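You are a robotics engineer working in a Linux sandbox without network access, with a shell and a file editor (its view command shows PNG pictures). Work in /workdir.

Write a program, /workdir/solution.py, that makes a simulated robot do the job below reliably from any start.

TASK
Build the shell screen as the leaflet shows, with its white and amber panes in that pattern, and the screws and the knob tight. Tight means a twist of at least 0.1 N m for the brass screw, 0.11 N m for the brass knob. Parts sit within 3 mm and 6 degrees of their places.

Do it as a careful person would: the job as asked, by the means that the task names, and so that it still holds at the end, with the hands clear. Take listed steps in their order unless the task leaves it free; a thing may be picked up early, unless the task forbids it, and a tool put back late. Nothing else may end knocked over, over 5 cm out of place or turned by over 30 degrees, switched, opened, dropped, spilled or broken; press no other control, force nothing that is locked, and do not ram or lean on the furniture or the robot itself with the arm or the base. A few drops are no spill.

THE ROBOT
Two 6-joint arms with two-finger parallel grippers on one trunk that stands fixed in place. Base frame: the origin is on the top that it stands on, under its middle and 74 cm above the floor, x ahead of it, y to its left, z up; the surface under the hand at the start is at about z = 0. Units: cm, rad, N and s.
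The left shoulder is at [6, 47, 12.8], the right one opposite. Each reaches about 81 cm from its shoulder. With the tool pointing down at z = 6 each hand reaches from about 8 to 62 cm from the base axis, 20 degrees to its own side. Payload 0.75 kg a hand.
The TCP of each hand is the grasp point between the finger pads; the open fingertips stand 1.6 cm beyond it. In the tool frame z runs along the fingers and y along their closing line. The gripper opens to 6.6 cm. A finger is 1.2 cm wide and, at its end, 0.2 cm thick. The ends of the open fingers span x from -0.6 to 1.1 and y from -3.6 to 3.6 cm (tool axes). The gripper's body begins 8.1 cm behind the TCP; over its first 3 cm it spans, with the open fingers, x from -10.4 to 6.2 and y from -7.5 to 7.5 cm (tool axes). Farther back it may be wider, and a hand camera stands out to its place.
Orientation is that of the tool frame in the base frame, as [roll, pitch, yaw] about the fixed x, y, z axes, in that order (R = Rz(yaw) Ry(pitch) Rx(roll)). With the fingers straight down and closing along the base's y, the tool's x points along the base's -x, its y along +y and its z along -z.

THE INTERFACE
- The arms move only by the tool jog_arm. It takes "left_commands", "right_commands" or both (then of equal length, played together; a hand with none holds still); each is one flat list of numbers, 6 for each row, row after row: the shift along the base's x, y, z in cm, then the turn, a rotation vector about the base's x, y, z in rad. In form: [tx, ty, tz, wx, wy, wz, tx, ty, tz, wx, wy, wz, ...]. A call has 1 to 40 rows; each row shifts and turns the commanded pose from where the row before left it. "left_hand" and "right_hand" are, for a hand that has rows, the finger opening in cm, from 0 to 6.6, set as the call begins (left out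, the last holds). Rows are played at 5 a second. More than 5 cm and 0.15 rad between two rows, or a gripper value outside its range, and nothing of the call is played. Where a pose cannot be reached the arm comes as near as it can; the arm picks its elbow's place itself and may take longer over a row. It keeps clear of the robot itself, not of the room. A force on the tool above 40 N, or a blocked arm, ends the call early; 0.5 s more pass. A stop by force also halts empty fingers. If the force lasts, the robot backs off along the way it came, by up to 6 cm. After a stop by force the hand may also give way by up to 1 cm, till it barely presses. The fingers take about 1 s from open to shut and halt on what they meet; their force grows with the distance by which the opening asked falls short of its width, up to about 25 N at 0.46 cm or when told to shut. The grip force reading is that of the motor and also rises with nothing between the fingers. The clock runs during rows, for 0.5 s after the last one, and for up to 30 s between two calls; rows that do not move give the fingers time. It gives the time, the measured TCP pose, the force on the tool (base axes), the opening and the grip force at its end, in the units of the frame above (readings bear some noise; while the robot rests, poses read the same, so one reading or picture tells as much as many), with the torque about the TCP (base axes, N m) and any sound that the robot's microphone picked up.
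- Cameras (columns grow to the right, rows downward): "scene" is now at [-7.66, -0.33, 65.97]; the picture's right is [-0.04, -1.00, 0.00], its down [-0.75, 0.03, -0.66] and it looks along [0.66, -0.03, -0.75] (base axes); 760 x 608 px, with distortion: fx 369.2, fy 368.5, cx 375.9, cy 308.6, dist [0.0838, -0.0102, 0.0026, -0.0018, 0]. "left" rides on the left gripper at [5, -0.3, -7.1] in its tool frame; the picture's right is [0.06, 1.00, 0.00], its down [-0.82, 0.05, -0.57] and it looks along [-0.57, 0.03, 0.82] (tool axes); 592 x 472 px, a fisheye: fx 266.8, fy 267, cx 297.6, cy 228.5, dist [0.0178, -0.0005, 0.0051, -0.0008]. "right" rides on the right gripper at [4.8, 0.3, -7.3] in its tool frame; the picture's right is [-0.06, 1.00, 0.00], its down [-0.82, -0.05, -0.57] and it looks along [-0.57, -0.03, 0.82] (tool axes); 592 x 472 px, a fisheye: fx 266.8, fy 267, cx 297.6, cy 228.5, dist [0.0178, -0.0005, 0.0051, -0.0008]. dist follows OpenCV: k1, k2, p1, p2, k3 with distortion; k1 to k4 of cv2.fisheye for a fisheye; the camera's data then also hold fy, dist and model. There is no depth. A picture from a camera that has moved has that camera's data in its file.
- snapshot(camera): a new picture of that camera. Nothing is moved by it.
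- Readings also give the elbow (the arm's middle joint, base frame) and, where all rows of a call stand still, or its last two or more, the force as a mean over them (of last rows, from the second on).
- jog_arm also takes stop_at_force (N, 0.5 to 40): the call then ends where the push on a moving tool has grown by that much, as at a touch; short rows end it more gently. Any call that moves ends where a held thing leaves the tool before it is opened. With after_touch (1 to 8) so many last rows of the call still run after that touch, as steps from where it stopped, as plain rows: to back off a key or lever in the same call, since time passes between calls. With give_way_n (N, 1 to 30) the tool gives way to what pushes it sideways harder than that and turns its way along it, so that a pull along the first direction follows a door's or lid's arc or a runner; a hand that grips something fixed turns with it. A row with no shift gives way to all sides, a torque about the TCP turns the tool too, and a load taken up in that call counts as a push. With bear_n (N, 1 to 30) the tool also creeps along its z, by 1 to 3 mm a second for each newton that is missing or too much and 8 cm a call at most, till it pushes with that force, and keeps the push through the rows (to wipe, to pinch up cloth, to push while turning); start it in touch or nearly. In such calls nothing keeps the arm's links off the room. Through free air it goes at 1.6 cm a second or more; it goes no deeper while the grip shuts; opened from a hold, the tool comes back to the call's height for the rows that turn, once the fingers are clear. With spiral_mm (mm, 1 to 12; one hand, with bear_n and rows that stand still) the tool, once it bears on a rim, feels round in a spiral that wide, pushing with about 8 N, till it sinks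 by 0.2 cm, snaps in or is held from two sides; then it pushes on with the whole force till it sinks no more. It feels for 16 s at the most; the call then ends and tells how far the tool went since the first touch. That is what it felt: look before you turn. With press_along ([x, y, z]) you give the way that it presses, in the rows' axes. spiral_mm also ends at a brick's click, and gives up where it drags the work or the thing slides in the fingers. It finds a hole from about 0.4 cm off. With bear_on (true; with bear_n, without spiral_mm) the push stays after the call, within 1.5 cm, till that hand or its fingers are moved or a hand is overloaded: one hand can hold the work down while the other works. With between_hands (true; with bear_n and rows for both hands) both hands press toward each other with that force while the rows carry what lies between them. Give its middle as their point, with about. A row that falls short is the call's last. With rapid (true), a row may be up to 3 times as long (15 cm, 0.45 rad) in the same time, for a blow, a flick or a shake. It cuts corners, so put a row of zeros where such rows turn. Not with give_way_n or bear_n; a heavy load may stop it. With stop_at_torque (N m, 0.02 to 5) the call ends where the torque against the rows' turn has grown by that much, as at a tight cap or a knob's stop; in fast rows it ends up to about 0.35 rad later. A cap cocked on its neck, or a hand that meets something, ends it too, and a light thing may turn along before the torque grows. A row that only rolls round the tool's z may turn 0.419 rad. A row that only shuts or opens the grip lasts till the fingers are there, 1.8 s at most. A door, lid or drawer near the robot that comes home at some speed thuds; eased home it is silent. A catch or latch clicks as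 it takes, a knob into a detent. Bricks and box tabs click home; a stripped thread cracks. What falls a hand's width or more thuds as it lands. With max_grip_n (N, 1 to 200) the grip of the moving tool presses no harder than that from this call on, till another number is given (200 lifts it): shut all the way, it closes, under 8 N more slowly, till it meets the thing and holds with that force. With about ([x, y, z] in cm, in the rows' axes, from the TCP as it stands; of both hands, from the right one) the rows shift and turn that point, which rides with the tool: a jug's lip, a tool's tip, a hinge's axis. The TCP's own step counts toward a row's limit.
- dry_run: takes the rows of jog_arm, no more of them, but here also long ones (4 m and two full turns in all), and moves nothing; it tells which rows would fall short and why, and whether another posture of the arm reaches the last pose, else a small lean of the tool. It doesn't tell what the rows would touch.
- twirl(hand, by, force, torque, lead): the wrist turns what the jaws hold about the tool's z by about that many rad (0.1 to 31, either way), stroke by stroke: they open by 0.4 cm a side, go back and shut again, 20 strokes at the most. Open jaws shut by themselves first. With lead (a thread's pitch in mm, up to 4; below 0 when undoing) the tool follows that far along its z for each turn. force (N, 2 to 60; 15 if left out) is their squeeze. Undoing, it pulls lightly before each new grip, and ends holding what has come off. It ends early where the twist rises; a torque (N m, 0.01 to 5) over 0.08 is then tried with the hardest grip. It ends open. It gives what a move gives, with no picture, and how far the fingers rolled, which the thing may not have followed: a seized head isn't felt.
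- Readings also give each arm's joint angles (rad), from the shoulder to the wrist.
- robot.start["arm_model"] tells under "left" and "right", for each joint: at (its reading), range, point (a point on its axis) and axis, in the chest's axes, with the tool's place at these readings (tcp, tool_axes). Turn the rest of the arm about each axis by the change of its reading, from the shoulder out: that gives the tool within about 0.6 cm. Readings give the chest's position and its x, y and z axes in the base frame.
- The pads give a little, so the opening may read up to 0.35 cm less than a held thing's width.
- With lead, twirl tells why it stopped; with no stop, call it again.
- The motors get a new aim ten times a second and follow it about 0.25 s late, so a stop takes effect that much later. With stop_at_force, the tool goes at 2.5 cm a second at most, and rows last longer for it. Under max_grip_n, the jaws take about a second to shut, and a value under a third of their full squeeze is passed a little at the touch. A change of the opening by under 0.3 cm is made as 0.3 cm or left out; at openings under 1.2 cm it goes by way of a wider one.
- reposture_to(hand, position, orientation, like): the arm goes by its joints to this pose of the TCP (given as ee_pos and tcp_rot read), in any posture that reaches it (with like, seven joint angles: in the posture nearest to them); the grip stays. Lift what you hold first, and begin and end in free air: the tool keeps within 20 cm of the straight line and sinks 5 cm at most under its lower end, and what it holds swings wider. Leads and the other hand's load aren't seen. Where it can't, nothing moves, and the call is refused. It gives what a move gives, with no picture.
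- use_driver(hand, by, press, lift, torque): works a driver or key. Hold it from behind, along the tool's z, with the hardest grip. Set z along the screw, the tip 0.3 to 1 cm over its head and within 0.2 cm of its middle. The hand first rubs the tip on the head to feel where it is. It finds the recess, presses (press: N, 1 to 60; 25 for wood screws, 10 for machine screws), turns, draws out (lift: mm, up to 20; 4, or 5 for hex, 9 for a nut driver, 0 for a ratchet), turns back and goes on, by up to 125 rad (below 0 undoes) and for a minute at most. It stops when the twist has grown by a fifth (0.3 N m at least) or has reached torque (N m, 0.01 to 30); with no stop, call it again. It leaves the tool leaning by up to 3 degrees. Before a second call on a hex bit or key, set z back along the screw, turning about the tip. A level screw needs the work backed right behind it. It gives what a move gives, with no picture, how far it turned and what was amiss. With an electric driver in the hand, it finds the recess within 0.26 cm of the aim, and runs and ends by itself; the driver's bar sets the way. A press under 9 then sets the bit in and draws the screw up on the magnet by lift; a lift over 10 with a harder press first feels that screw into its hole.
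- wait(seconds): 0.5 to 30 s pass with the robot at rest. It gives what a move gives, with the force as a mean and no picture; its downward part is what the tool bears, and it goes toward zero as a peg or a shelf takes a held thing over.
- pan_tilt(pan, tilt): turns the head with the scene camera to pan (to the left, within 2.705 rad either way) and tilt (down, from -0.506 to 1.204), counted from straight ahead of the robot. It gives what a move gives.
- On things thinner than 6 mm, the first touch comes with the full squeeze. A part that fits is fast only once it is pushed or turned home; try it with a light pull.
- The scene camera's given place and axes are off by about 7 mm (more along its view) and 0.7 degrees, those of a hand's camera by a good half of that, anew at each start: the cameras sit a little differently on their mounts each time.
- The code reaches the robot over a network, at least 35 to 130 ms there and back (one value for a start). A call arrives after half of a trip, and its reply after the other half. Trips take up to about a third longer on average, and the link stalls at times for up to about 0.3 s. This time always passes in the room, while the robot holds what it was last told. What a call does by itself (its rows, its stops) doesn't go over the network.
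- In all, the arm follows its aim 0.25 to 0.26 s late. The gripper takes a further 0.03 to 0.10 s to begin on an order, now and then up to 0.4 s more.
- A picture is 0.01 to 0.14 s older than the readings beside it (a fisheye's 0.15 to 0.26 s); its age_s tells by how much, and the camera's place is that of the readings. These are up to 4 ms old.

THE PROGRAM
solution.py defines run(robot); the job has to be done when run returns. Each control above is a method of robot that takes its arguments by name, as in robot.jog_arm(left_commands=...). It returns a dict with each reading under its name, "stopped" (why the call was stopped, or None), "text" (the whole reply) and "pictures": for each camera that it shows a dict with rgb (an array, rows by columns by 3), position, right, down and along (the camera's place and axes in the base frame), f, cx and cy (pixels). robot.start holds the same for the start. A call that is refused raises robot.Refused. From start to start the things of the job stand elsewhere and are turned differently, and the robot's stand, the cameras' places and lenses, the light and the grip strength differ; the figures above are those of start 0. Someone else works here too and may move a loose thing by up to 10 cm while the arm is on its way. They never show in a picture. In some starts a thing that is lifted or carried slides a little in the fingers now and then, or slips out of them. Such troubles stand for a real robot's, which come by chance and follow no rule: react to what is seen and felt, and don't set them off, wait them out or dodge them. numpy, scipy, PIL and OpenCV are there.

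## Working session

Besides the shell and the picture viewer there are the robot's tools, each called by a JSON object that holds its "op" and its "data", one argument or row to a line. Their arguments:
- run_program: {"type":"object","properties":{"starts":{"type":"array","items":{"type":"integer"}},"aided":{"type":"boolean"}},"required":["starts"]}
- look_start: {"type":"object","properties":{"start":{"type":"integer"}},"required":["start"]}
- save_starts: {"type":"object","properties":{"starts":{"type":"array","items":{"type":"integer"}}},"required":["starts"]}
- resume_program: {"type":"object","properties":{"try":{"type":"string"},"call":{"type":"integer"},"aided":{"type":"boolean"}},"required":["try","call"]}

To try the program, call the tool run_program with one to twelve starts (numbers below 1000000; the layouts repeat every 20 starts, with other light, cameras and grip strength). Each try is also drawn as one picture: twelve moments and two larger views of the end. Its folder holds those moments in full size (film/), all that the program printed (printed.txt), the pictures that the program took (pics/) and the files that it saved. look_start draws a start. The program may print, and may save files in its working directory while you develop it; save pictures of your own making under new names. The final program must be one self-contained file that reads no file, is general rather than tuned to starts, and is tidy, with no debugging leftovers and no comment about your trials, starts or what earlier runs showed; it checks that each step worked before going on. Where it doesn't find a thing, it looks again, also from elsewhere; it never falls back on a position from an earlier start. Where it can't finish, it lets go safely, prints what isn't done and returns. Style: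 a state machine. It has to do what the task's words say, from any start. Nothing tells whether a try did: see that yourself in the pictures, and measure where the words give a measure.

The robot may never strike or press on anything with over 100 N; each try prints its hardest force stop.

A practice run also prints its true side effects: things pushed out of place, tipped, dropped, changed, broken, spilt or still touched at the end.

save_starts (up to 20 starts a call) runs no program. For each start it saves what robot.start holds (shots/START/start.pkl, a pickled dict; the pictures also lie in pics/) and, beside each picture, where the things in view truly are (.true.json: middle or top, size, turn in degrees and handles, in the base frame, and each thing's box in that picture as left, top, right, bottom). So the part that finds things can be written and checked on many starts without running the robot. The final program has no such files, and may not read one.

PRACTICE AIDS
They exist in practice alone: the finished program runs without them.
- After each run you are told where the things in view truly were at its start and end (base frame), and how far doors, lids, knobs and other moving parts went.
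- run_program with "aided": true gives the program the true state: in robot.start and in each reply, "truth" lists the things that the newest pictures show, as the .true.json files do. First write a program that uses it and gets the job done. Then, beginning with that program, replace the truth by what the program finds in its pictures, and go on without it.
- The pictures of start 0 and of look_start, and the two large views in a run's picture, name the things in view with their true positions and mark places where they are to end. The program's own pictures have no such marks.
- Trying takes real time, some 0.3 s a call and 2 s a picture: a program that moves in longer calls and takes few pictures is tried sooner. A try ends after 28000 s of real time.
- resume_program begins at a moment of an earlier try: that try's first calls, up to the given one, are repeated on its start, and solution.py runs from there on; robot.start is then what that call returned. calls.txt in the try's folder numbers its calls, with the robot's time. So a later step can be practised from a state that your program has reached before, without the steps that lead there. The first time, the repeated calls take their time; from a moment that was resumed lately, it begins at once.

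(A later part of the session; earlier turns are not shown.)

```bash
cd /workdir && cat src/c_arm.py
```

```text
# ---------------------------------------------------------------------------------------------
# Arms
# ---------------------------------------------------------------------------------------------

JOINTS = [0, 1, 3, 4, 5, 6]
WAIST, SHOULDER, ELBOW, FOREARM, WRIST, ROLL = range(6)
WIDE_OPEN = 6.6
FULL_GRIP = 200
ROLL_RANGE = 2.85


class Kinematics:
    """An arm's chain of joints, from the model that the robot gives."""

    STRAIGHT_ELBOW = 0.24
    LEAST_ELBOW = 0.36

    def __init__(self, model, chest):
        self.rest = np.array(model["at"])[JOINTS]
        self.limits = np.array(model["range"])[JOINTS] + [0.08, -0.08]
        self.limits[2, 0] = self.LEAST_ELBOW
        self.points = np.array(model["point"])[JOINTS] + chest
        axes = np.array(model["axis"])[JOINTS]
        self.axes = axes / np.linalg.norm(axes, axis=1, keepdims=True)
        self.tool = pose(*np.add(model["tcp"], chest))
        self.tool[:3, :3] = Rotation.from_matrix(np.transpose(model["tool_axes"])).as_matrix()

    def forward(self, joints):
        """The tool's pose, and the joints' twists in base axes as columns."""
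        chain, twists = np.eye(4), []
        turns = Rotation.from_rotvec(self.axes * (joints - self.rest)[:, None]).as_matrix()
        for point, axis, turn in zip(self.points, self.axes, turns):
            link = np.eye(4)
            link[:3, :3], link[:3, 3] = turn, point - turn @ point
            twists.append(np.r_[carry(chain, point), chain[:3, :3] @ axis])
            chain = chain @ link
        points, axes = np.hsplit(np.array(twists), 2)
        return chain @ self.tool, np.c_[np.cross(points, axes), axes].T

    def solve(self, goal, seed):
        """The joint angles near a seed that come closest to a pose."""
        joints, weights = np.array(seed, float), np.array([1, 1, 1, 20, 20, 20])
        for _ in range(40):
            tool, twists = self.forward(joints)
            miss = gap(goal, tool) * weights
            if np.abs(miss).max() < 1e-3:
                break
            jacobian = adjoint(pose(*-tool[:3, 3])) @ twists * weights[:, None]
            step = np.linalg.solve(jacobian.T @ jacobian + 0.05 * np.eye(6), jacobian.T @ miss)
            joints += step * min(1, 0.3 / np.abs(step).max())
        return joints

    def reaches(self, goal):
        joints = wrap(self.solve(goal, self.rest))
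        within = np.all((joints > self.limits[:, 0]) & (joints < self.limits[:, 1]))
        return within and np.abs(gap(goal, self.forward(joints)[0])).max() < 0.02


class Arm:
    """Moves one arm to true poses. It allows for the joints' offsets, sag and friction."""

    SLACK = np.array([0.6, 1.5, 1.5, 1, 1, 2]) * 1e-3
    LEARNING = 0.4

    def __init__(self, robot, side):
        start = robot.start
        self.robot, self.side = robot, side
        self.sign = 1 if side == "left" else -1
        self.shoulder = np.array([6, 47 * self.sign])
        self.chain = Kinematics(start["arm_model"][side], start["chest position"])
        self._read(start)
        self._guess_aim()
        self.offsets = np.zeros(6)
        self.mount = self.given_mount = inverse(self.tool) @ camera_pose(start["pictures"][side])

    def _read(self, reply):
        read = pose(*reply[f"{self.side}_ee_pos"])
        read[:3, :3] = Rotation.from_euler("xyz", reply[f"{self.side}_tcp_rot"]).as_matrix()
        self.joints = self.chain.solve(read, np.array(reply[f"{self.side}_joint angles"])[JOINTS])
        self.width = reply[f"{self.side}_gripper_width"]

    def _guess_aim(self):
        """Takes the arm to be commanded to stay where it is. The next move tells how true that was."""
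        self.aim = self.chain.forward(self.joints - self._sag_and_friction(self.joints)[0])[0]
        self.learning = 1

    @property
    def tool(self):
        """Where the tool truly is."""
        return self.chain.forward(self.joints + self.offsets)[0]

    def bearing(self, place):
        """The direction from the shoulder to a place."""
        return np.arctan2(*(place[:2, 3] - self.shoulder)[::-1])

    def leaning(self, goal, point=(0, 0, 0)):
        """A pose, leant outwards about a point of the tool as far as it takes to come within reach."""
        pivot = pose(*carry(goal, point), self.bearing(goal))
        leant = (pivot @ twist([0, 0, 0, 0, -lean, 0]) @ inverse(pivot) @ goal for lean in np.arange(0, 0.3, 0.015))
        return next(filter(self.chain.reaches, leant), goal)

    def _jog(self, aims, width=None, **options):
        """Plays aims, one a row. Tells why the robot stopped early, if it did."""
        rows = list(map(gap, aims, [self.aim, *aims]))
        if width is not None:
            options[f"{self.side}_hand"] = float(width)
        reply = self.robot.jog_arm(**{f"{self.side}_commands": np.ravel(rows).tolist()}, **options)
        self._read(reply)
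        self.aim = aims[-1]
        short = "out of reach" in reply["text"]
        if reply["stopped"] or short:
            self._guess_aim()
        if short:
            raise Trouble(f"the {self.side} arm fell short")
        return reply["stopped"]

    def _sag_and_friction(self, joints):
        """How far each joint hangs from its aim in a posture, and how far it trails when it moves."""
        lever = np.linalg.norm(self.chain.forward(joints)[0][:2, 3] - self.shoulder)
        return np.array([[0, 0.5 * lever, 12, 0, 0, 0], [2.2, 5 + 0.29 * lever, 5.2, 1.8, 3.7, 2.6]]) * 1e-3

    def _play(self, postures, width=None, touching=False):
        """Plays joint readings, one a row. At the end the lead is taken off, or the joints would creep on."""
        resting, joints, ways, aims = self.chain.solve(self.aim, self.joints), self.joints, np.zeros(6), []
        for posture in postures:
            moving = np.abs(posture - joints) > self.SLACK
            ways = np.where(moving, np.sign(posture - joints), ways)
            joints = np.where(moving, posture, joints)
            sag, friction = self._sag_and_friction(joints)
            resting = np.where(ways == 0, resting, joints - sag)
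            aims.append(resting + ways * friction)
        aims += [aims[-1]] * (3 if width is None else max(3, 5 - len(aims))) + [resting]
        aims = [self.aim] + [self.chain.forward(aim)[0] for aim in aims]
        rows = []
        for start, row in zip(aims, map(gap, aims[1:], aims)):
            parts = int(max(np.linalg.norm(row[:3]) / 4.8, np.linalg.norm(row[3:]) / 0.145)) + 1
            rows += [nudged(start, row * (part + 1) / parts) for part in range(parts)]
        for first in range(0, len(rows), 40):
            if why := self._jog(rows[first:first + 40], width):
                raise Trouble(f"the {self.side} arm was stopped: {why}")
        if not touching:
            self.aim = self.chain.forward(resting - self.learning * (joints - self.joints) * (ways != 0))[0]
            self.learning = self.LEARNING

    def follow(self, path, **options):
        """Plays true poses, one a row. The option touching says that something may hold the tool back."""
        postures = list(itertools.accumulate(path, lambda seed, goal: self.chain.solve(goal, seed),
                                             initial=self.joints + self.offsets))
        stretched = min(posture[ELBOW] for posture in postures) < self.chain.STRAIGHT_ELBOW
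        if stretched or np.abs(gap(path[-1], self.chain.forward(postures[-1])[0])).max() > 0.05:
            raise Trouble(f"the {self.side} arm cannot reach that far")
        self._play(postures[1:] - self.offsets, **options)

    def bend_elbow(self):
        """Gets the arm out of a full stretch, from which a straight way may not lead back. The tool rises a little."""
        if self.joints[ELBOW] < self.chain.LEAST_ELBOW:
            joints = self.joints + (0.6 - self.joints[ELBOW]) * np.array([0, -0.8, 1, 0, -0.3, 0])
            goal = self.chain.forward(joints)[0]
            self._read(self.robot.reposture_to(
                hand=self.side, position=goal[:3, 3].tolist(), like=np.insert(joints, 2, 0).tolist(),
                orientation=Rotation.from_matrix(goal[:3, :3]).as_euler("xyz").tolist()))
            self._guess_aim()

    def _slopes(self, point):
        """Where a point of the tool is, and how each joint moves it."""
        tool, twists = self.chain.forward(self.joints + self.offsets)
        here = carry(tool, point)
        return here, (adjoint(pose(*-here)) @ twists)[:3]

    def line_up(self, point, target, height, tolerance=0.06):
        """Brings a point of the tool so high over a target that the shoulder alone lets it down there.

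        The elbow, which sticks and slips the most, stays still.
        """
        for _ in range(8):
            here, slopes = self._slopes(point)
            change = np.zeros(6)
            change[[WAIST, SHOULDER, WRIST]] = np.linalg.solve(slopes[:, [WAIST, SHOULDER, WRIST]], target - here)
            change[SHOULDER] += height / slopes[2, SHOULDER]
            change *= np.linalg.norm(slopes * change, axis=0) > np.array([1, 4, 0, 0, 1, 0]) * tolerance
            if not change.any():
                break
            self._play([self.joints + change])

    def dip(self, depth):
        """Lets the tool down, or up, by the shoulder alone."""
        change = np.eye(6)[SHOULDER] * -depth / self._slopes((0, 0, 0))[1][2, SHOULDER]
        self._play([self.joints + share * change for share in np.linspace(0.25, 1, 4)], touching=depth > 0)

    def _glide(self, start, goal, step):
        """Poses on the straight way to a goal, with a soft start and end. The wrist never winds up."""
        first, last = (np.r_[end[:3, 3], untwist(pose(yaw=-self.bearing(end)) @ end @ DOWNWARD)[3:]]
                       for end in (start, goal))
        turn = max(np.linalg.norm((last - first)[3:]), np.linalg.norm(gap(goal, start)[3:]))
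        count = int(np.ceil(1.25 * max(np.linalg.norm((last - first)[:3]) / step, turn / 0.13) + 0.01))
        speeds = np.minimum(np.minimum(np.arange(1, count + 1), np.arange(count, 0, -1)), 1 + count / 5)
        for six in first + np.outer(np.cumsum(speeds) / speeds.sum(), last - first):
            yield pose(*six[:3], self.bearing(twist(six))) @ twist([0, 0, 0, *six[3:]]) @ DOWNWARD

    def move(self, *goals, step=3.0, **options):
        legs = zip((self.tool, *goals), goals)
        self.follow([target for start, goal in legs for target in self._glide(start, goal, step)], **options)

    def settle(self, goal, point=(0, 0, 0), sideways=0.08, upward=0.3):
        """Nudges the tool until a point of it is this near to its place in the goal."""
        for _ in range(5):
            miss = carry(goal, point) - carry(self.tool, point)
            turn = np.linalg.norm(gap(goal, self.tool)[3:])
            if np.hypot(*miss[:2]) < sideways and abs(miss[2]) < upward and turn < 0.02:
                return
            self.move(goal, step=0.6)
        if (carry(self.tool, point) - carry(goal, point))[2] > upward + 0.2:
            raise Trouble(f"something is under the {self.side} hand")

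    def touch_down(self):
        """Lets the tool down in short steps until something holds it back, by 1 cm at most."""
        for goal in [raised(self.tool, -depth) for depth in (0.25, 0.5, 0.75, 1)]:
            self.move(goal, step=0.3, touching=True)
            if gap(self.tool, goal)[2] > 0.17:
                break

    def grip(self, width, force=FULL_GRIP):
        self._jog([self.aim] * 7, width, max_grip_n=force)

    def roll(self, to, step, point=(0, 0, 0), **options):
        """Rolls the wrist to an angle, about a point of the tool. Tells whether a twist stopped it."""
        angles = np.linspace(0, to - self.joints[ROLL], min(40, int(abs(to - self.joints[ROLL]) / step) + 1) + 1)
        aims = [self.aim @ pose(*point, angle) @ inverse(pose(*point)) for angle in angles[1:]]
        why = self._jog((aims + aims[-1:] * 3)[:40], **options)
        if why and "torque" not in why and "left the tool" not in why:
            raise Trouble(f"the {self.side} arm was stopped: {why}")
        return bool(why) and "torque" in why

    def snapshot(self):
        picture = self.robot.snapshot(camera=self.side)["pictures"][self.side]
        self.joints = self.chain.solve(camera_pose(picture) @ inverse(self.given_mount), self.joints)
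        return View(picture, self.tool @ self.mount)

    def hide_fingers(self, view):
        for hull in FINGER_HULLS:
            for side in (1, -1):
                view.hide(carry(self.tool, (hull + [0, self.width / 2, 0]) * [1, side, 1]))

    def look(self):
        """A view from the hand, without its own fingers."""
        view = self.snapshot()
        self.hide_fingers(view)
        return view

    def fit_fingers(self, covariance):
        """Corrects the camera's place on the hand by the fingers' outline. Gives the doubt that is left."""
        view, tool = self.snapshot(), self.tool
        corners = [(FINGER_OUTLINE + [0, self.width / 2, 0]) * [1, side, 1] for side in (1, -1)]
        strewn = [(a + share * (b - a), side * (b - a) / np.linalg.norm(b - a))
                  for side, finger in zip((1, -1), corners)
                  for a, b, count in zip(finger, finger[1:], (14, 20, 10, 50))
                  for share in np.linspace(0.06, 0.94, count)]
        points, tangents = map(np.array, zip(*strewn))
        edges = Outline(points, tangents, view.across(tool, points, tangents)[1],
                        np.tile([BLACK, NOTHING], (len(points), 1)), np.zeros((len(points), 2)),
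                        np.ones(len(points), bool))
        rough = align_colours(view, list(silhouettes(view, edges, [BLACK])), tool, covariance)
        found = align_edges(view, edges, rough, tool, covariance)
        if found.score < 0.6:
            raise Trouble(f"the {self.side} camera does not make out its fingers")
        self.mount = inverse(found.pose) @ view.camera
        return found.covariance


class Calibration:
    """A Kalman filter over the arms' joint offsets, the three cameras' mounts and the frame's pose."""

    BLOCKS = {"left": 0, "right": 12, "scene": 24, "frame": 30}
    JOINT_ERRORS = np.array([0.025, 0.015, 0.02, 0.055, 0.04, 0.04])

    def __init__(self, robot, arms):
        self.robot, self.arms = robot, arms
        for arm in arms.values():
            arm.offsets, arm.mount = np.zeros(6), arm.given_mount
        self.head = camera_pose(robot.start["pictures"]["scene"])
        self.frame = np.eye(4)
        arm_doubt = spread(*self.JOINT_ERRORS, *np.zeros(6))
        self.doubt = block_diag(arm_doubt, arm_doubt, spread(0.5, 0.5, 0.8, 0.012, 0.012, 0.012), np.zeros((6, 6)))

    def _block(self, name, skip=0):
        return slice(self.BLOCKS[name] + skip, self.BLOCKS[name] + skip + 6)

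    def _reset(self, block, covariance):
        self.doubt[block, :] = self.doubt[:, block] = 0
        self.doubt[block, block] = covariance

    def set_mount(self, arm, covariance):
        """Takes over the doubt that the fit of an arm's fingers has left."""
        to_camera = adjoint(inverse(arm.mount))
        self._reset(self._block(arm.side, 6), to_camera @ covariance @ to_camera.T)

    def set_frame(self, place, shift, turn):
        """The frame stands flat on the table, within about this shift and turn of a place."""
        self.frame = pose(*place[:2, 3], 0, heading(place))
        self._reset(self._block("frame"), spread(shift, shift, 0.02, 0.001, 0.001, turn))

    def loosen_frame(self, shift, turn):
        """The frame may have been nudged by about this much."""
        self.doubt[self._block("frame"), self._block("frame")] += spread(shift, shift, 0, 0, 0, turn)

    def turn_frame_round(self):
        """Swaps the names of the frame's two like ends."""
        self.frame = self.frame @ HALF_TURN
        swap = block_diag(np.eye(self.BLOCKS["frame"]), adjoint(HALF_TURN))
        self.doubt = swap @ self.doubt @ swap.T

    def overview(self):
        return View(self.robot.snapshot(camera="scene")["pictures"]["scene"], self.head)

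    def sight_frame(self, view, shape, arm=None, others=(), least_score=0.6):
        """Fits the frame in a view of the head or of an arm. A good fit corrects everything."""
        effects = np.zeros((6, len(self.doubt)))
        if arm is None:
            effects[:, self._block("scene")] = adjoint(view.camera)
        else:
            joints = self._block(arm.side)
            self.doubt[joints, joints] += spread(*0.025 * self.JOINT_ERRORS)
            effects[:, joints] = arm.chain.forward(arm.joints + arm.offsets)[1]
            effects[:, self._block(arm.side, 6)] = adjoint(view.camera)
        effects = -adjoint(inverse(self.frame)) @ effects
        effects[:, self._block("frame")] = np.eye(6)
        prior = effects @ self.doubt @ effects.T + spread(0.01, 0.01, 0.01, 0.0005, 0.0005, 0.0005)
        found = fit(view, shape, self.frame, prior, others)
        if found.score < least_score:
            return False
        gain = self.doubt @ effects.T @ np.linalg.inv(prior)
        self.doubt -= gain @ (prior - found.covariance) @ gain.T
        seen = inverse(view.camera) @ found.pose
        for _ in range(3):
            self._correct(gain @ untwist(inverse(self.frame) @ view.camera @ seen))
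            view.camera = self.head if arm is None else arm.tool @ arm.mount
        return True

    def _correct(self, change):
        """Applies a change. The filter is linear, so a large one leaves some doubt behind."""
        for arm in self.arms.values():
            arm.offsets = arm.offsets + change[self._block(arm.side)]
            arm.mount = arm.mount @ twist(change[self._block(arm.side, 6)])
        self.head = self.head @ twist(change[self._block("scene")])
        self.frame = self.frame @ twist(change[self._block("frame")])
        self.doubt += spread(*0.08 * change)
```

```bash
cd /workdir && sed -n 1,470p src/d_job.py
```

```text
# ---------------------------------------------------------------------------------------------
# The parts and the leaflet's steps
# ---------------------------------------------------------------------------------------------

# What a search looks for, its model (none for the part itself), the places on it for parts,
# and the turns to try where its footprint does not tell them apart.
Stand = namedtuple("Stand", "footprint shape places turns", defaults=[None, [pose()], [pose()]])
# grip: the hand's pose at the part's place. thickness: the part's size between the fingers.
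# symmetry: how many turns about the vertical leave it the same. entry: the height of its foot where it
# first meets the screen. twist: N m at which turning ends. lying: the pose of its model at its place.
Kind = namedtuple("Kind", "name side pieces stand grip thickness symmetry entry twist lying toppled",
                  defaults=[None, np.eye(4), False])
Step = namedtuple("Step", "kind seat deed", defaults=["fit the"])

RAIL_FOOT = 16.15
RAIL_TOP = RAIL_FOOT + RAIL_HEIGHT
PAD_MIDDLE = 0.35
HANDLE_MIDDLE = 6.9
ROUND = 360
FINGER_END = pose(PAD_MIDDLE, 0, FINGERTIP)


def turns(count):
    return [pose(yaw=2 * np.pi * k / count) for k in range(count)]


def pine_stand(length, width, height, *layout):
    """Only the top of a stand offers edges, as its sides may lie in deep shade."""
    top = slab(length / 2, width / 2, height - 0.01, height, PINE)
    sides = slab(length / 2, width / 2, 0, height - 0.01, SHADE)
    return Stand(Footprint(length, width, height, PINE), Shape([top], [sides]), *layout)


ON_RACK = pine_stand(23.2, 7.85, 1.53, [pose(x, 0, 0, np.pi / 2) for x in range(-10, 11, 4)])
ON_HOLDER = pine_stand(3.62, 4.02, 1.93, [pose(z=0.08)], turns(16)[:8])
ON_BLOCK = pine_stand(6.62, 2.84, 0.88, [pose(-1.745), pose(1.745)])

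GROOVED_POST = Kind("post", "left", POST, ON_HOLDER, hand(PAD_MIDDLE, 0, 14.7), 1.6, 2, BASE_TOP)
WHITE_PANE = Kind("white pane", "left", pane(WHITE), ON_RACK, hand(PAD_MIDDLE, 0, 6.4), 0.25, 2, POST_TOP)
AMBER_PANE = WHITE_PANE._replace(name="amber pane", pieces=pane(AMBER))
CROSS_BAR = Kind("cross bar", "right", BAR, Stand(Footprint(5.4, 1.4, 1.55, WOOD)),
                 hand(PAD_MIDDLE, 0, 2.1), 1.15, 2, POST_TOP)
TOP_RAIL = Kind("top rail", "right", RAIL, Stand(Footprint(24.1, 2.5, 1.7, WOOD)),
                hand(PAD_MIDDLE, 0, 2.05), 2.5, 2, POST_TOP)
BRASS_SCREW = Kind("screw", "right", SCREW, ON_BLOCK, hand(0.1, 0, 3.0), 1.08, ROUND, RAIL_TOP, 0.05)
BRASS_KNOB = Kind("knob", "right", KNOB, Stand(Footprint(2.4, 2.4, 2.0, BRASS)),
                  hand(0.1, 0, 2.1), 2.56, ROUND, RAIL_FOOT + STUD_TOP, 0.14)
SCREWDRIVER = Kind("screwdriver", "right", DRIVER, Stand(Footprint(5.4, 3.2, 3.0, HANDLE), turns=turns(2)),
                   hand(0.1, 0, 1.88, np.pi), 3.3, 1, RAIL_TOP + SCREW_HEAD, 0.16,
                   twist([HANDLE_MIDDLE, 0, 1.0, 0, 0.09 - np.pi / 2, 0]))

HOVER = 0.6
TOP_TO_X = twist([0, 0, 0, 0, np.pi / 2, 0])
TOP_TO_Y = twist([0, 0, 0, -np.pi / 2, 0, 0])
QUARTER_TURN = pose(yaw=np.pi / 2)


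def toppled(kind, size, lying, thickness, symmetry, looks=1, x=0.0, **hand_turn):
    """A part on its side. The fingers end just over the floor at x; looks counts the ways it may point."""
    stand = Stand(Footprint(*size, kind.pieces[0][1]), turns=turns(looks))
    grip = hand(x, 0, HOVER, **hand_turn) @ inverse(FINGER_END)
    return kind._replace(stand=stand, grip=grip, thickness=thickness, symmetry=symmetry, lying=lying, toppled=True)


# The ways in which each part may lie after a fall.
LIES = {lies[0].name: lies for lies in [
    [toppled(GROOVED_POST, (15.7, 1.5, 1.5), pose(-7.85, 0, height) @ TOP_TO_X @ turn, thickness, 1, 2)
     for height, turn, thickness in ((0.8, QUARTER_TURN, 1.48), (0.74, pose(), 1.6))],
    *([toppled(kind, (6, 6, 0.25), pose(-3, 0, 0.125) @ TOP_TO_X @ QUARTER_TURN, 6, 4)]
      for kind in (WHITE_PANE, AMBER_PANE)),
    [CROSS_BAR, toppled(CROSS_BAR, (5.4, 1.55, 1.15), pose(0, -0.775, 0.575) @ TOP_TO_Y, 5.96, 2, yaw=np.pi / 2)],
    [TOP_RAIL, toppled(TOP_RAIL, (24.1, 1.7, 2.5), pose(0, -0.84, 1.256) @ TOP_TO_Y, RAIL_HEIGHT, 1, 2, x=-6)],
    [toppled(BRASS_SCREW, (2, 0.9, 0.9), twist([-1, 0, 0.3, 0, -0.15, 0]) @ TOP_TO_X @ QUARTER_TURN, 0.6, 1, 2,
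             x=-0.6, tilt=0.3)],
    [BRASS_KNOB, toppled(BRASS_KNOB, (2.6, 2.6, 2.6), pose(-1.2, 0, 1.31) @ TOP_TO_X @ QUARTER_TURN, 2.56, 1, 8,
                         x=-0.5)],
    [SCREWDRIVER]]}
# Only the right hand reaches the screwdriver's place, so the left one takes it by the shaft and hands it over.
DRIVER_BY_SHAFT = SCREWDRIVER._replace(grip=hand(4.1, 0, 1 + FINGERTIP, np.pi), thickness=0.56, toppled=True)


def across_bays(kinds, height):
    return [Step(kind, pose(x, 0, height)) for kind, x in zip(kinds, (-BAY, 0, BAY))]


LEAFLET = [Step(GROOVED_POST, pose(x, 0, BASE_TOP - TENON)) for x in (-BAY / 2, BAY / 2)]
LEAFLET += across_bays([WHITE_PANE, AMBER_PANE, WHITE_PANE], 2.93)
LEAFLET += across_bays([CROSS_BAR] * 3, 8.98)
LEAFLET += across_bays([AMBER_PANE, WHITE_PANE, AMBER_PANE], 10.55)
LEAFLET += [Step(TOP_RAIL, pose(z=RAIL_FOOT))]
LEAFLET += [Step(BRASS_SCREW, pose(x, 0, RAIL_TOP - SHANK)) for x in (-SCREW_HOLE, SCREW_HOLE)]
LEAFLET += [Step(SCREWDRIVER, pose(x, 0, SCREWDRIVER.entry, np.pi), "tighten a screw with the")
            for x in (-SCREW_HOLE, SCREW_HOLE)]
LEAFLET += [Step(SCREWDRIVER, None, "put back the"), Step(BRASS_KNOB, pose(z=RAIL_TOP))]


# ---------------------------------------------------------------------------------------------
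# The job
# ---------------------------------------------------------------------------------------------

State = Enum("State", "CALIBRATE PARK FIND SEARCH SWEEP GRASP HAND_OVER STAND_UP CARRY INSERT FASTEN TIGHTEN "
                      "STOW CHECK RECOVER GIVE_UP FINISH DONE")

PATIENCE = 6
CLEAR_HEIGHT = 23.0
LOWEST_IN_BAY = 13.2
PIVOT = np.array([0, 0, 0.2])
LIGHT_GRIP = 12
PIVOT_LEAN = 0.32
PRESS = 0.5
STEEPEST_TILT = 1.42
SURE_STAND = 0.68
IN_STAND = spread(0.2, 0.2, 0.04, 0.01, 0.01, 0.05)
VIEW_MISMATCH = spread(0.03, 0.03, 0.08, 0.002, 0.002, 0.004)
AIM_SHIFTS = [(0, 0)] * 2 + [0.1 * direction(k * 2.4) for k in range(6)]
MEETING = (20, 0, 28)

# Leans of the hand about its fingertips, sideways and forwards, the slightest first.
LEANS = sorted(itertools.product((0, -0.15, 0.15, -0.3, 0.3), (0, -0.15, 0.15, 0.3, 0.45, 0.6)), key=np.linalg.norm)

# Where the frame may stand for the left arm, the best first: its near post's x and y, and its yaw.
BERTHS = [(12.8, 0, 0.28), (12.8, 0, 0.24), (12.8, 0, 0.2), (12.8, 2, 0.08), (12.8, 3.3, 0)]


def tow_path(frame, post, goal):
    """Poses of the frame as its end post (at x = post) is drawn to a point and the other end trails.

    A long tow keeps some pull on the frame, which takes the trailing end away from the trays.
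    """
    path, point, yaw = [frame], carry(frame, (post, 0, 0))[:2], heading(frame)
    outward = np.pi * (post < 0)
    while (distance := np.linalg.norm(goal - point)) > 0.05:
        off_axis = wrap(np.arctan2(*(goal - point)[::-1]) - yaw - outward)
        if distance > 13:
            off_axis = np.clip(off_axis, -1.3, 1.3)
        point = point + min(0.8, distance) * direction(yaw + outward + off_axis)
        yaw += min(0.8, distance) * np.sin(off_axis) / (2 * END_POST)
        path.append(pose(*point, 0, yaw) @ pose(-post))
    return path


def groove_match(view, post):
    """The share of a lying post's length on which a groove's dark line shows, or doesn't, as it should."""
    up, heights = post[2, :3].round(), np.arange(0.2, POST_LENGTH, 0.4)
    across = np.linspace(-0.5, 0.5, 11)[:, None, None] * np.cross(up, (0, 0, 1))
    red = sample(view.rgb[..., 0], view.project(carry(post, 0.7 * up + across + np.outer(heights, (0, 0, 1)))))
    return np.mean((red.min(0) < 0.7 * red.max(0)) == (up[0] != 0) & (heights > TENON) & (heights < POST_LENGTH - 0.8))


def slant_of(held):
    """The angle by which a held screwdriver's tip stands off the hand's axis."""
    x, y, z = held[:3, 3] - PIVOT
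    return np.arctan2(np.hypot(x, y), z)


def swing_of(held):
    """The part of that angle that comes of pivoting between the pads."""
    x, _, z = held[:3, 3] - PIVOT
    return np.arctan2(x, z)


def swung(held, swing):
    """A held screwdriver's pose once it has pivoted to this angle and leans towards neither pad."""
    x, y, z = held[:3, 3] - PIVOT
    turn = Rotation.from_euler("yxy", [-swing_of(held), np.arctan2(y, np.hypot(x, z)), swing])
    return twist([*PIVOT, *turn.as_rotvec()]) @ pose(*-PIVOT) @ held


class Job:
    """The state machine. Each state's method does its work and gives the next state.

    A setback leads by RECOVER and PARK to the stage that the present step has reached.
    The attribute kind is the step's part as it was found: how it lies and which arm has it.
    """

    def __init__(self, robot):
        self.robot = robot
        self.arms = {side: Arm(robot, side) for side in ("left", "right")}
        self.world = Calibration(robot, self.arms)
        self.screen = Shape(FRAME)
        self.berths = {}
        self.done = 0
        self.kind = self.step.kind
        self.stage = State.CALIBRATE
        self.setbacks = 0
        self.place = None
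        self.lean = np.eye(4)
        self.stands = []
        self.held = None
        self.driver_home = None

    def run(self, state=State.CALIBRATE):
        while state is not State.DONE:
            try:
                state = getattr(self, state.name.lower())()
            except (Trouble, self.robot.Refused) as trouble:
                print(f"{state.name}: {trouble}")
                self.setbacks += 1
                if self.setbacks <= PATIENCE:
                    state = State.RECOVER
                else:
                    state = State.GIVE_UP if self.setbacks <= 2 * PATIENCE else State.DONE
        if self.done < len(LEAFLET):
            print("Not done:", ", ".join(f"{step.deed} {step.kind.name}" for step in LEAFLET[self.done:]))

    @property
    def step(self):
        return LEAFLET[min(self.done, len(LEAFLET) - 1)]

    @property
    def arm(self):
        return self.arms[self.kind.side]

    @property
    def helper(self):
        return next(arm for arm in self.arms.values() if arm is not self.arm)

    @property
    def seat(self):
        return self.world.frame @ self.step.seat

    def reach_stage(self, stage):
        self.stage = stage
        return stage

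    def count_step(self):
        """The present step is done: the model of the screen grows by its part."""
        self.done += 1
        self.kind, self.setbacks = self.step.kind, 0
        built = [piece for step in LEAFLET[:self.done] if step.kind is not SCREWDRIVER
                 for piece in moved(step.kind.pieces, step.seat)]
        self.screen = Shape(FRAME + [piece for piece in built if piece[1] == WOOD],
                            [piece for piece in built if piece[1] != WOOD])
        self.stage = State.FIND

    # ----- Ways through the room

    def travel(self, arm, goal, height=CLEAR_HEIGHT, **options):
        """Up, across and down."""
        ends = [raised(end, max(0, height - end[2, 3])) for end in (arm.tool, goal)]
        arm.move(*map(arm.leaning, ends), goal, **options)

    def withdraw(self, arm):
        """Parks an arm, with what it holds, out of the other's way and out of the head's view."""
        rest, height = hand(22, 31 * arm.sign, 26, -0.6 * arm.sign), CLEAR_HEIGHT
        if arm is self.arm and self.held is not None:
            height = max(self.kind.entry + 1.6 + self.held[2, 3], 20)
            rest = hand(15, 20 * arm.sign, height)
        if np.linalg.norm(gap(rest, arm.tool)[:3]) > 2:
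            self.travel(arm, rest, height)

    def surveys(self, arm, places):
        """Views of the table, each with the arm that took it: from the head, then from a hand."""
        yield self.world.overview(), None
        for x, y in places:
            self.travel(arm, hand(x, y * arm.sign, 26, 0, 0.1), width=WIDE_OPEN)
            yield arm.look(), arm

    # ----- The frame

    def find_frame(self):
        last = self.world.frame
        for view, arm in self.surveys(self.helper, [(16, 8), (24, 14)]):
            for guess in [last, *scan(view, Footprint(24.5, 9.2, 2.9, WOOD), 0, (8, 52, -24, 24), 2)]:
                turned = np.cos(heading(guess) - heading(last)) < 0
                self.world.set_frame(guess @ HALF_TURN if turned else guess, 0.5, 0.04)
                if self.world.sight_frame(view, self.screen, arm):
                    return
        self.world.set_frame(last, 0.5, 0.04)
        raise Trouble("the frame is not to be seen")

    def sight_frame(self, arm):
        """Fits the frame in a new view from a hand: near where it was, or else farther off."""
        view = arm.look()
        if not self.world.sight_frame(view, self.screen, arm):
            self.world.loosen_frame(0.4, 0.04)
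            if not self.world.sight_frame(view, self.screen, arm):
                raise Trouble("the frame is not where it was")
        return view

    def choose_berths(self, view):
        """For each arm, the best berth whose outer edge is bare table."""
        for corners, _ in FRAME:
            view.hide(carry(self.world.frame, corners))
        for arm in self.arms.values():
            berths = [pose(x, y * arm.sign, 0, yaw * arm.sign) @ pose(END_POST) for x, y, yaw in BERTHS]
            edge = np.linspace((-4, 5.6 * arm.sign, 0), (12.8, 5.6 * arm.sign, 0), 30)
            pixels = view.project(np.array([carry(berth, edge) for berth in berths]))
            blocked = (view.shows(pixels) * (sample(likeness(view.rgb, TABLE), pixels) < 0.5)).sum(1)
            self.berths[arm.side] = berths[np.argmin(np.maximum(blocked, 1))]

    def calibrate(self):
        """Finds each camera's place on its hand, then the joints' offsets from views of the frame."""
        self.world = Calibration(self.robot, self.arms)
        for arm in self.arms.values():
            self.travel(arm, hand(10, 22 * arm.sign, 6, 0, -0.4))
            covariance = spread(0.35, 0.35, 0.35, 0.008, 0.008, 0.008)
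            for width in (WIDE_OPEN, 2):
                arm.grip(width)
                covariance = arm.fit_fingers(covariance)
            self.world.set_mount(arm, covariance)
            self.withdraw(arm)
        self.find_frame()
        for arm in self.arms.values():
            frame = self.world.frame
            for turn, distance, tilt, height in ((0.5, 18, 0.45, 22), (0, 12, 0.1, 23), (-0.5, 18, 0.3, 27)):
                yaw = arm.bearing(frame) + turn * arm.sign
                arm.move(hand(*(frame[:2, 3] - distance * direction(yaw)), height, yaw, tilt), width=WIDE_OPEN)
                self.sight_frame(arm)
            self.withdraw(arm)
        view = self.world.overview()
        if not self.world.sight_frame(view, self.screen):
            raise Trouble("the frame has moved")
        self.choose_berths(view)
        ends = carry(self.world.frame, [(-END_POST, 0, 0), (END_POST, 0, 0)])[:, :2]
        if np.linalg.norm(ends - BERTHS[0][:2], axis=1).argmin():
            self.world.turn_frame_round()
        self.stage = State.FIND
        return State.PARK

    def tow_reach(self, way, arm, *poses):
        """As much of the frame's way as an arm can go with all these poses (in the frame's axes) in reach."""
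        return list(itertools.takewhile(lambda frame: all(arm.chain.reaches(frame @ each) for each in poses), way))

    def tow(self, post, goal):
        """Draws the end post at x = post towards a point, with the arm and the grip that get farthest."""
        railed = any(step.kind is TOP_RAIL for step in LEAFLET[:self.done])
        height, thickness = (RAIL_TOP + 0.1, TOP_RAIL.thickness) if railed else (POST_TOP - 2.3, 1.6)
        arms = [self.helper, self.arm] if self.held is None else [self.helper]
        plans = [(arm, hand(post, 0, height, 0, tilt), hand(post - 15 * tilt, 0, height + 5.5, 0, 1.6 * tilt))
                 for tilt in (0, 0.15, 0.3) for arm in arms]
        way = tow_path(self.world.frame, post, goal)
        arm, grip, over = max(plans, key=lambda plan: len(self.tow_reach(way, *plan)))
        self.withdraw(self.helper if arm is self.arm else self.arm)
        self.travel(arm, self.world.frame @ over, height + 5.5, width=5)
        self.sight_frame(arm)
        way = [frame @ grip for frame in self.tow_reach(tow_path(self.world.frame, post, goal), arm, grip, over)]
        if not way:
            raise Trouble("the frame is out of reach")
        arm.move(raised(way[0], 1.5), way[0])
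        arm.settle(way[0], sideways=0.15)
        arm.grip(0)
        if abs(arm.width - thickness) > 0.4:
            raise Trouble("the fingers missed the frame")
        arm.follow(way, touching=True)
        arm.move(pose(*0.7 * gap(way[-1], arm.tool)[:2]) @ way[-1], step=0.5, touching=True)
        self.world.set_frame(arm.tool @ inverse(grip), 0.6, 0.06)
        arm.grip(5)
        arm.move(self.world.frame @ over)
        self.sight_frame(arm)
        self.withdraw(arm)

    def berth(self, side):
        """Brings the frame close, with its far end on a side."""
        for tolerance in np.linspace(0.8, 2, 7) + (self.kind.twist is not None):
            ends = [carry(frame, [(-END_POST, 0, 0), (END_POST, 0, 0)])[:, :2]
                    for frame in (self.world.frame, self.berths[side])]
            (near, far), (near_goal, far_goal) = ends
            far_goal = near + 2 * END_POST * (far_goal - near) / np.linalg.norm(far_goal - near)
            if np.linalg.norm(near - near_goal) > tolerance + 0.2:
                self.tow(-END_POST, near_goal)
            elif np.linalg.norm(far - far_goal) > tolerance:
                self.tow(END_POST, far_goal)
            else:
                return
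        raise Trouble("the frame would not go where the arms reach it")

    def park(self):
        self.berth(self.helper.side if self.kind.toppled else self.arm.side)
        return self.stage

    # ----- Fetching a part

    def facing(self, place):
        """A part's place, turned as far as its shape allows towards a straight wrist."""
        off = wrap(heading(place @ self.kind.grip @ DOWNWARD) - self.arm.bearing(place))
        least = wrap(self.kind.symmetry * off) / self.kind.symmetry
        return place @ pose(yaw=np.clip(least, -ROLL_RANGE, ROLL_RANGE) - off)

    def over_place(self, height=0.0):
        """The hand's pose for the grasp of the part, or that much over it."""
        return self.arm.leaning(raised(self.facing(self.place) @ self.kind.grip @ self.lean, height))

    def opening(self, room):
        """The opening of the fingers that leaves this much room about the part."""
        return min(self.kind.thickness + room, WIDE_OPEN)

    def resting_doubt(self, shift, rise):
        """The doubt about the stand's place, or about the part's if it has none."""
        return spread(shift, shift, rise, 0.007, 0.007, min(0.15, 2 * shift / self.kind.stand.footprint.length))

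    def hide_frame(self, view):
        for corners, _ in (slab(12.5, 5, 0, BASE_TOP), slab(12.1, 1.3, 0, 21)):
            view.hide(carry(self.world.frame, corners))

    def candidates(self, view):
        """Where a view shows parts of the wanted kind, each with its stand, in the order to take them."""
        stand, shape = self.kind.stand, Shape(moved(self.kind.pieces, self.kind.lying))
        self.hide_frame(view)
        area = (6, 56, *sorted((2 * self.arm.sign, 56 * self.arm.sign)))
        found = []
        for rough in scan(view, stand.footprint, TRAY_FLOOR, area, 5):
            stands, doubt = [], self.resting_doubt(0.5, 0.1)
            if stand.shape:
                rough, _, score = best_fit(view, stand.shape, rough @ stand.turns, doubt)
                if score < SURE_STAND:
                    continue
                stands, doubt = [(stand.shape, rough)], IN_STAND
            fits = [best_fit(view, shape, rough @ place @ stand.turns, doubt, stands) for place in stand.places]
            found += [(each, stands) for each in fits if each.score > 0.4 or self.kind is BRASS_SCREW]
        found.sort(key=lambda each: -each[0].score)
        if self.kind is GROOVED_POST:
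            found.sort(key=lambda each: (each[0].score < 0.6, round(each[0].pose[0, 3] / 5)))
        return [(each.pose, stands) for each, stands in found[:4]]

    def sight_place(self, shift, rise):
        """Fits the stand and then the part from the hand over them. Tells whether the part is there."""
        view, doubt, stand = self.arm.look(), self.resting_doubt(shift, rise), self.kind.stand
        if stand.shape:
            found = best_fit(view, stand.shape, self.stands[0][1] @ stand.turns, doubt)
            if found.score < SURE_STAND:
                return False
            self.place = min(found.pose @ stand.places, key=lambda each: np.linalg.norm(gap(each, self.place)[:3]))
            self.stands, doubt = [(stand.shape, found.pose)], IN_STAND
        shape = Shape(moved(self.kind.pieces, self.kind.lying))
        found = best_fit(view, shape, self.place @ stand.turns, doubt, self.stands)
        self.place = found.pose if self.kind.toppled else pose(*found.pose[:3, 3], heading(found.pose))
        return found.score > self.least_score()

    def least_score(self):
        """How well a resting part has to fit its model. The screwdriver's handle is not quite round."""
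        return 0.45 if self.step.kind is SCREWDRIVER else 0.58

    def find(self):
        """Looks for the part among its fellows. One without a stand may have fallen there in any way."""
        if self.setbacks and not self.kind.stand.shape:
            return State.SEARCH
        self.lean = np.eye(4)
        for view, _ in self.surveys(self.arm, [(20, 30), (28, 38), (26, 20)]):
            for self.place, self.stands in self.candidates(view):
                self.travel(self.arm, self.over_place(6), width=self.opening(3))
                if self.sight_place(0.4, 0.15):
                    return State.GRASP
        return State.SEARCH

    def best_lie(self, view, place, shift, rise):
        """The best fit about a place among the ways in which the part may lie, and that way."""
        fits = []
        for lie in LIES[self.kind.name]:
            length, width = lie.stand.footprint[:2]
            angles = np.minimum([0.015 * width, 0.015 * length, 0.8 / length], [0.09, 0.09, 0.3])
            for guess in place @ lie.stand.turns:
                found = fit(view, Shape(moved(lie.pieces, lie.lying)), guess, spread(shift, shift, rise, *angles),
                            [(self.screen, self.world.frame)])
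                match = groove_match(view, found.pose @ lie.lying) if lie.pieces is POST else 1
                fits.append((found.score * match, found, lie))
        return max(fits, key=lambda each: each[0])[1:]

    def clear_lean(self):
        """The slightest lean at which the hand reaches the part and stays clear of the screen, if there is one."""
        half = self.opening(2) / 2
        for sideways, forwards in LEANS:
            lift = abs(sideways) * half + abs(forwards) * 0.5
            lean = FINGER_END @ twist([0, 0, -lift, sideways, -forwards, 0]) @ inverse(FINGER_END)
            tool = self.facing(self.place) @ self.kind.grip @ lean
            x, y, z = carry(inverse(tool) @ self.world.frame, self.screen.points).T
            body = (z < -7.5) & (x > -11) & (x < 6.8) & (np.abs(y) < half + 4.8)
            fingers = (np.abs(x) < 1.7 - 0.3 * z) & (np.abs(y) < half + 1.2 - 0.45 * z) & (z < FINGERTIP) & (z > -8)
            if abs(sideways) * half < 0.6 and not (body | fingers).any() and self.arm.chain.reaches(tool):
                return lean
```

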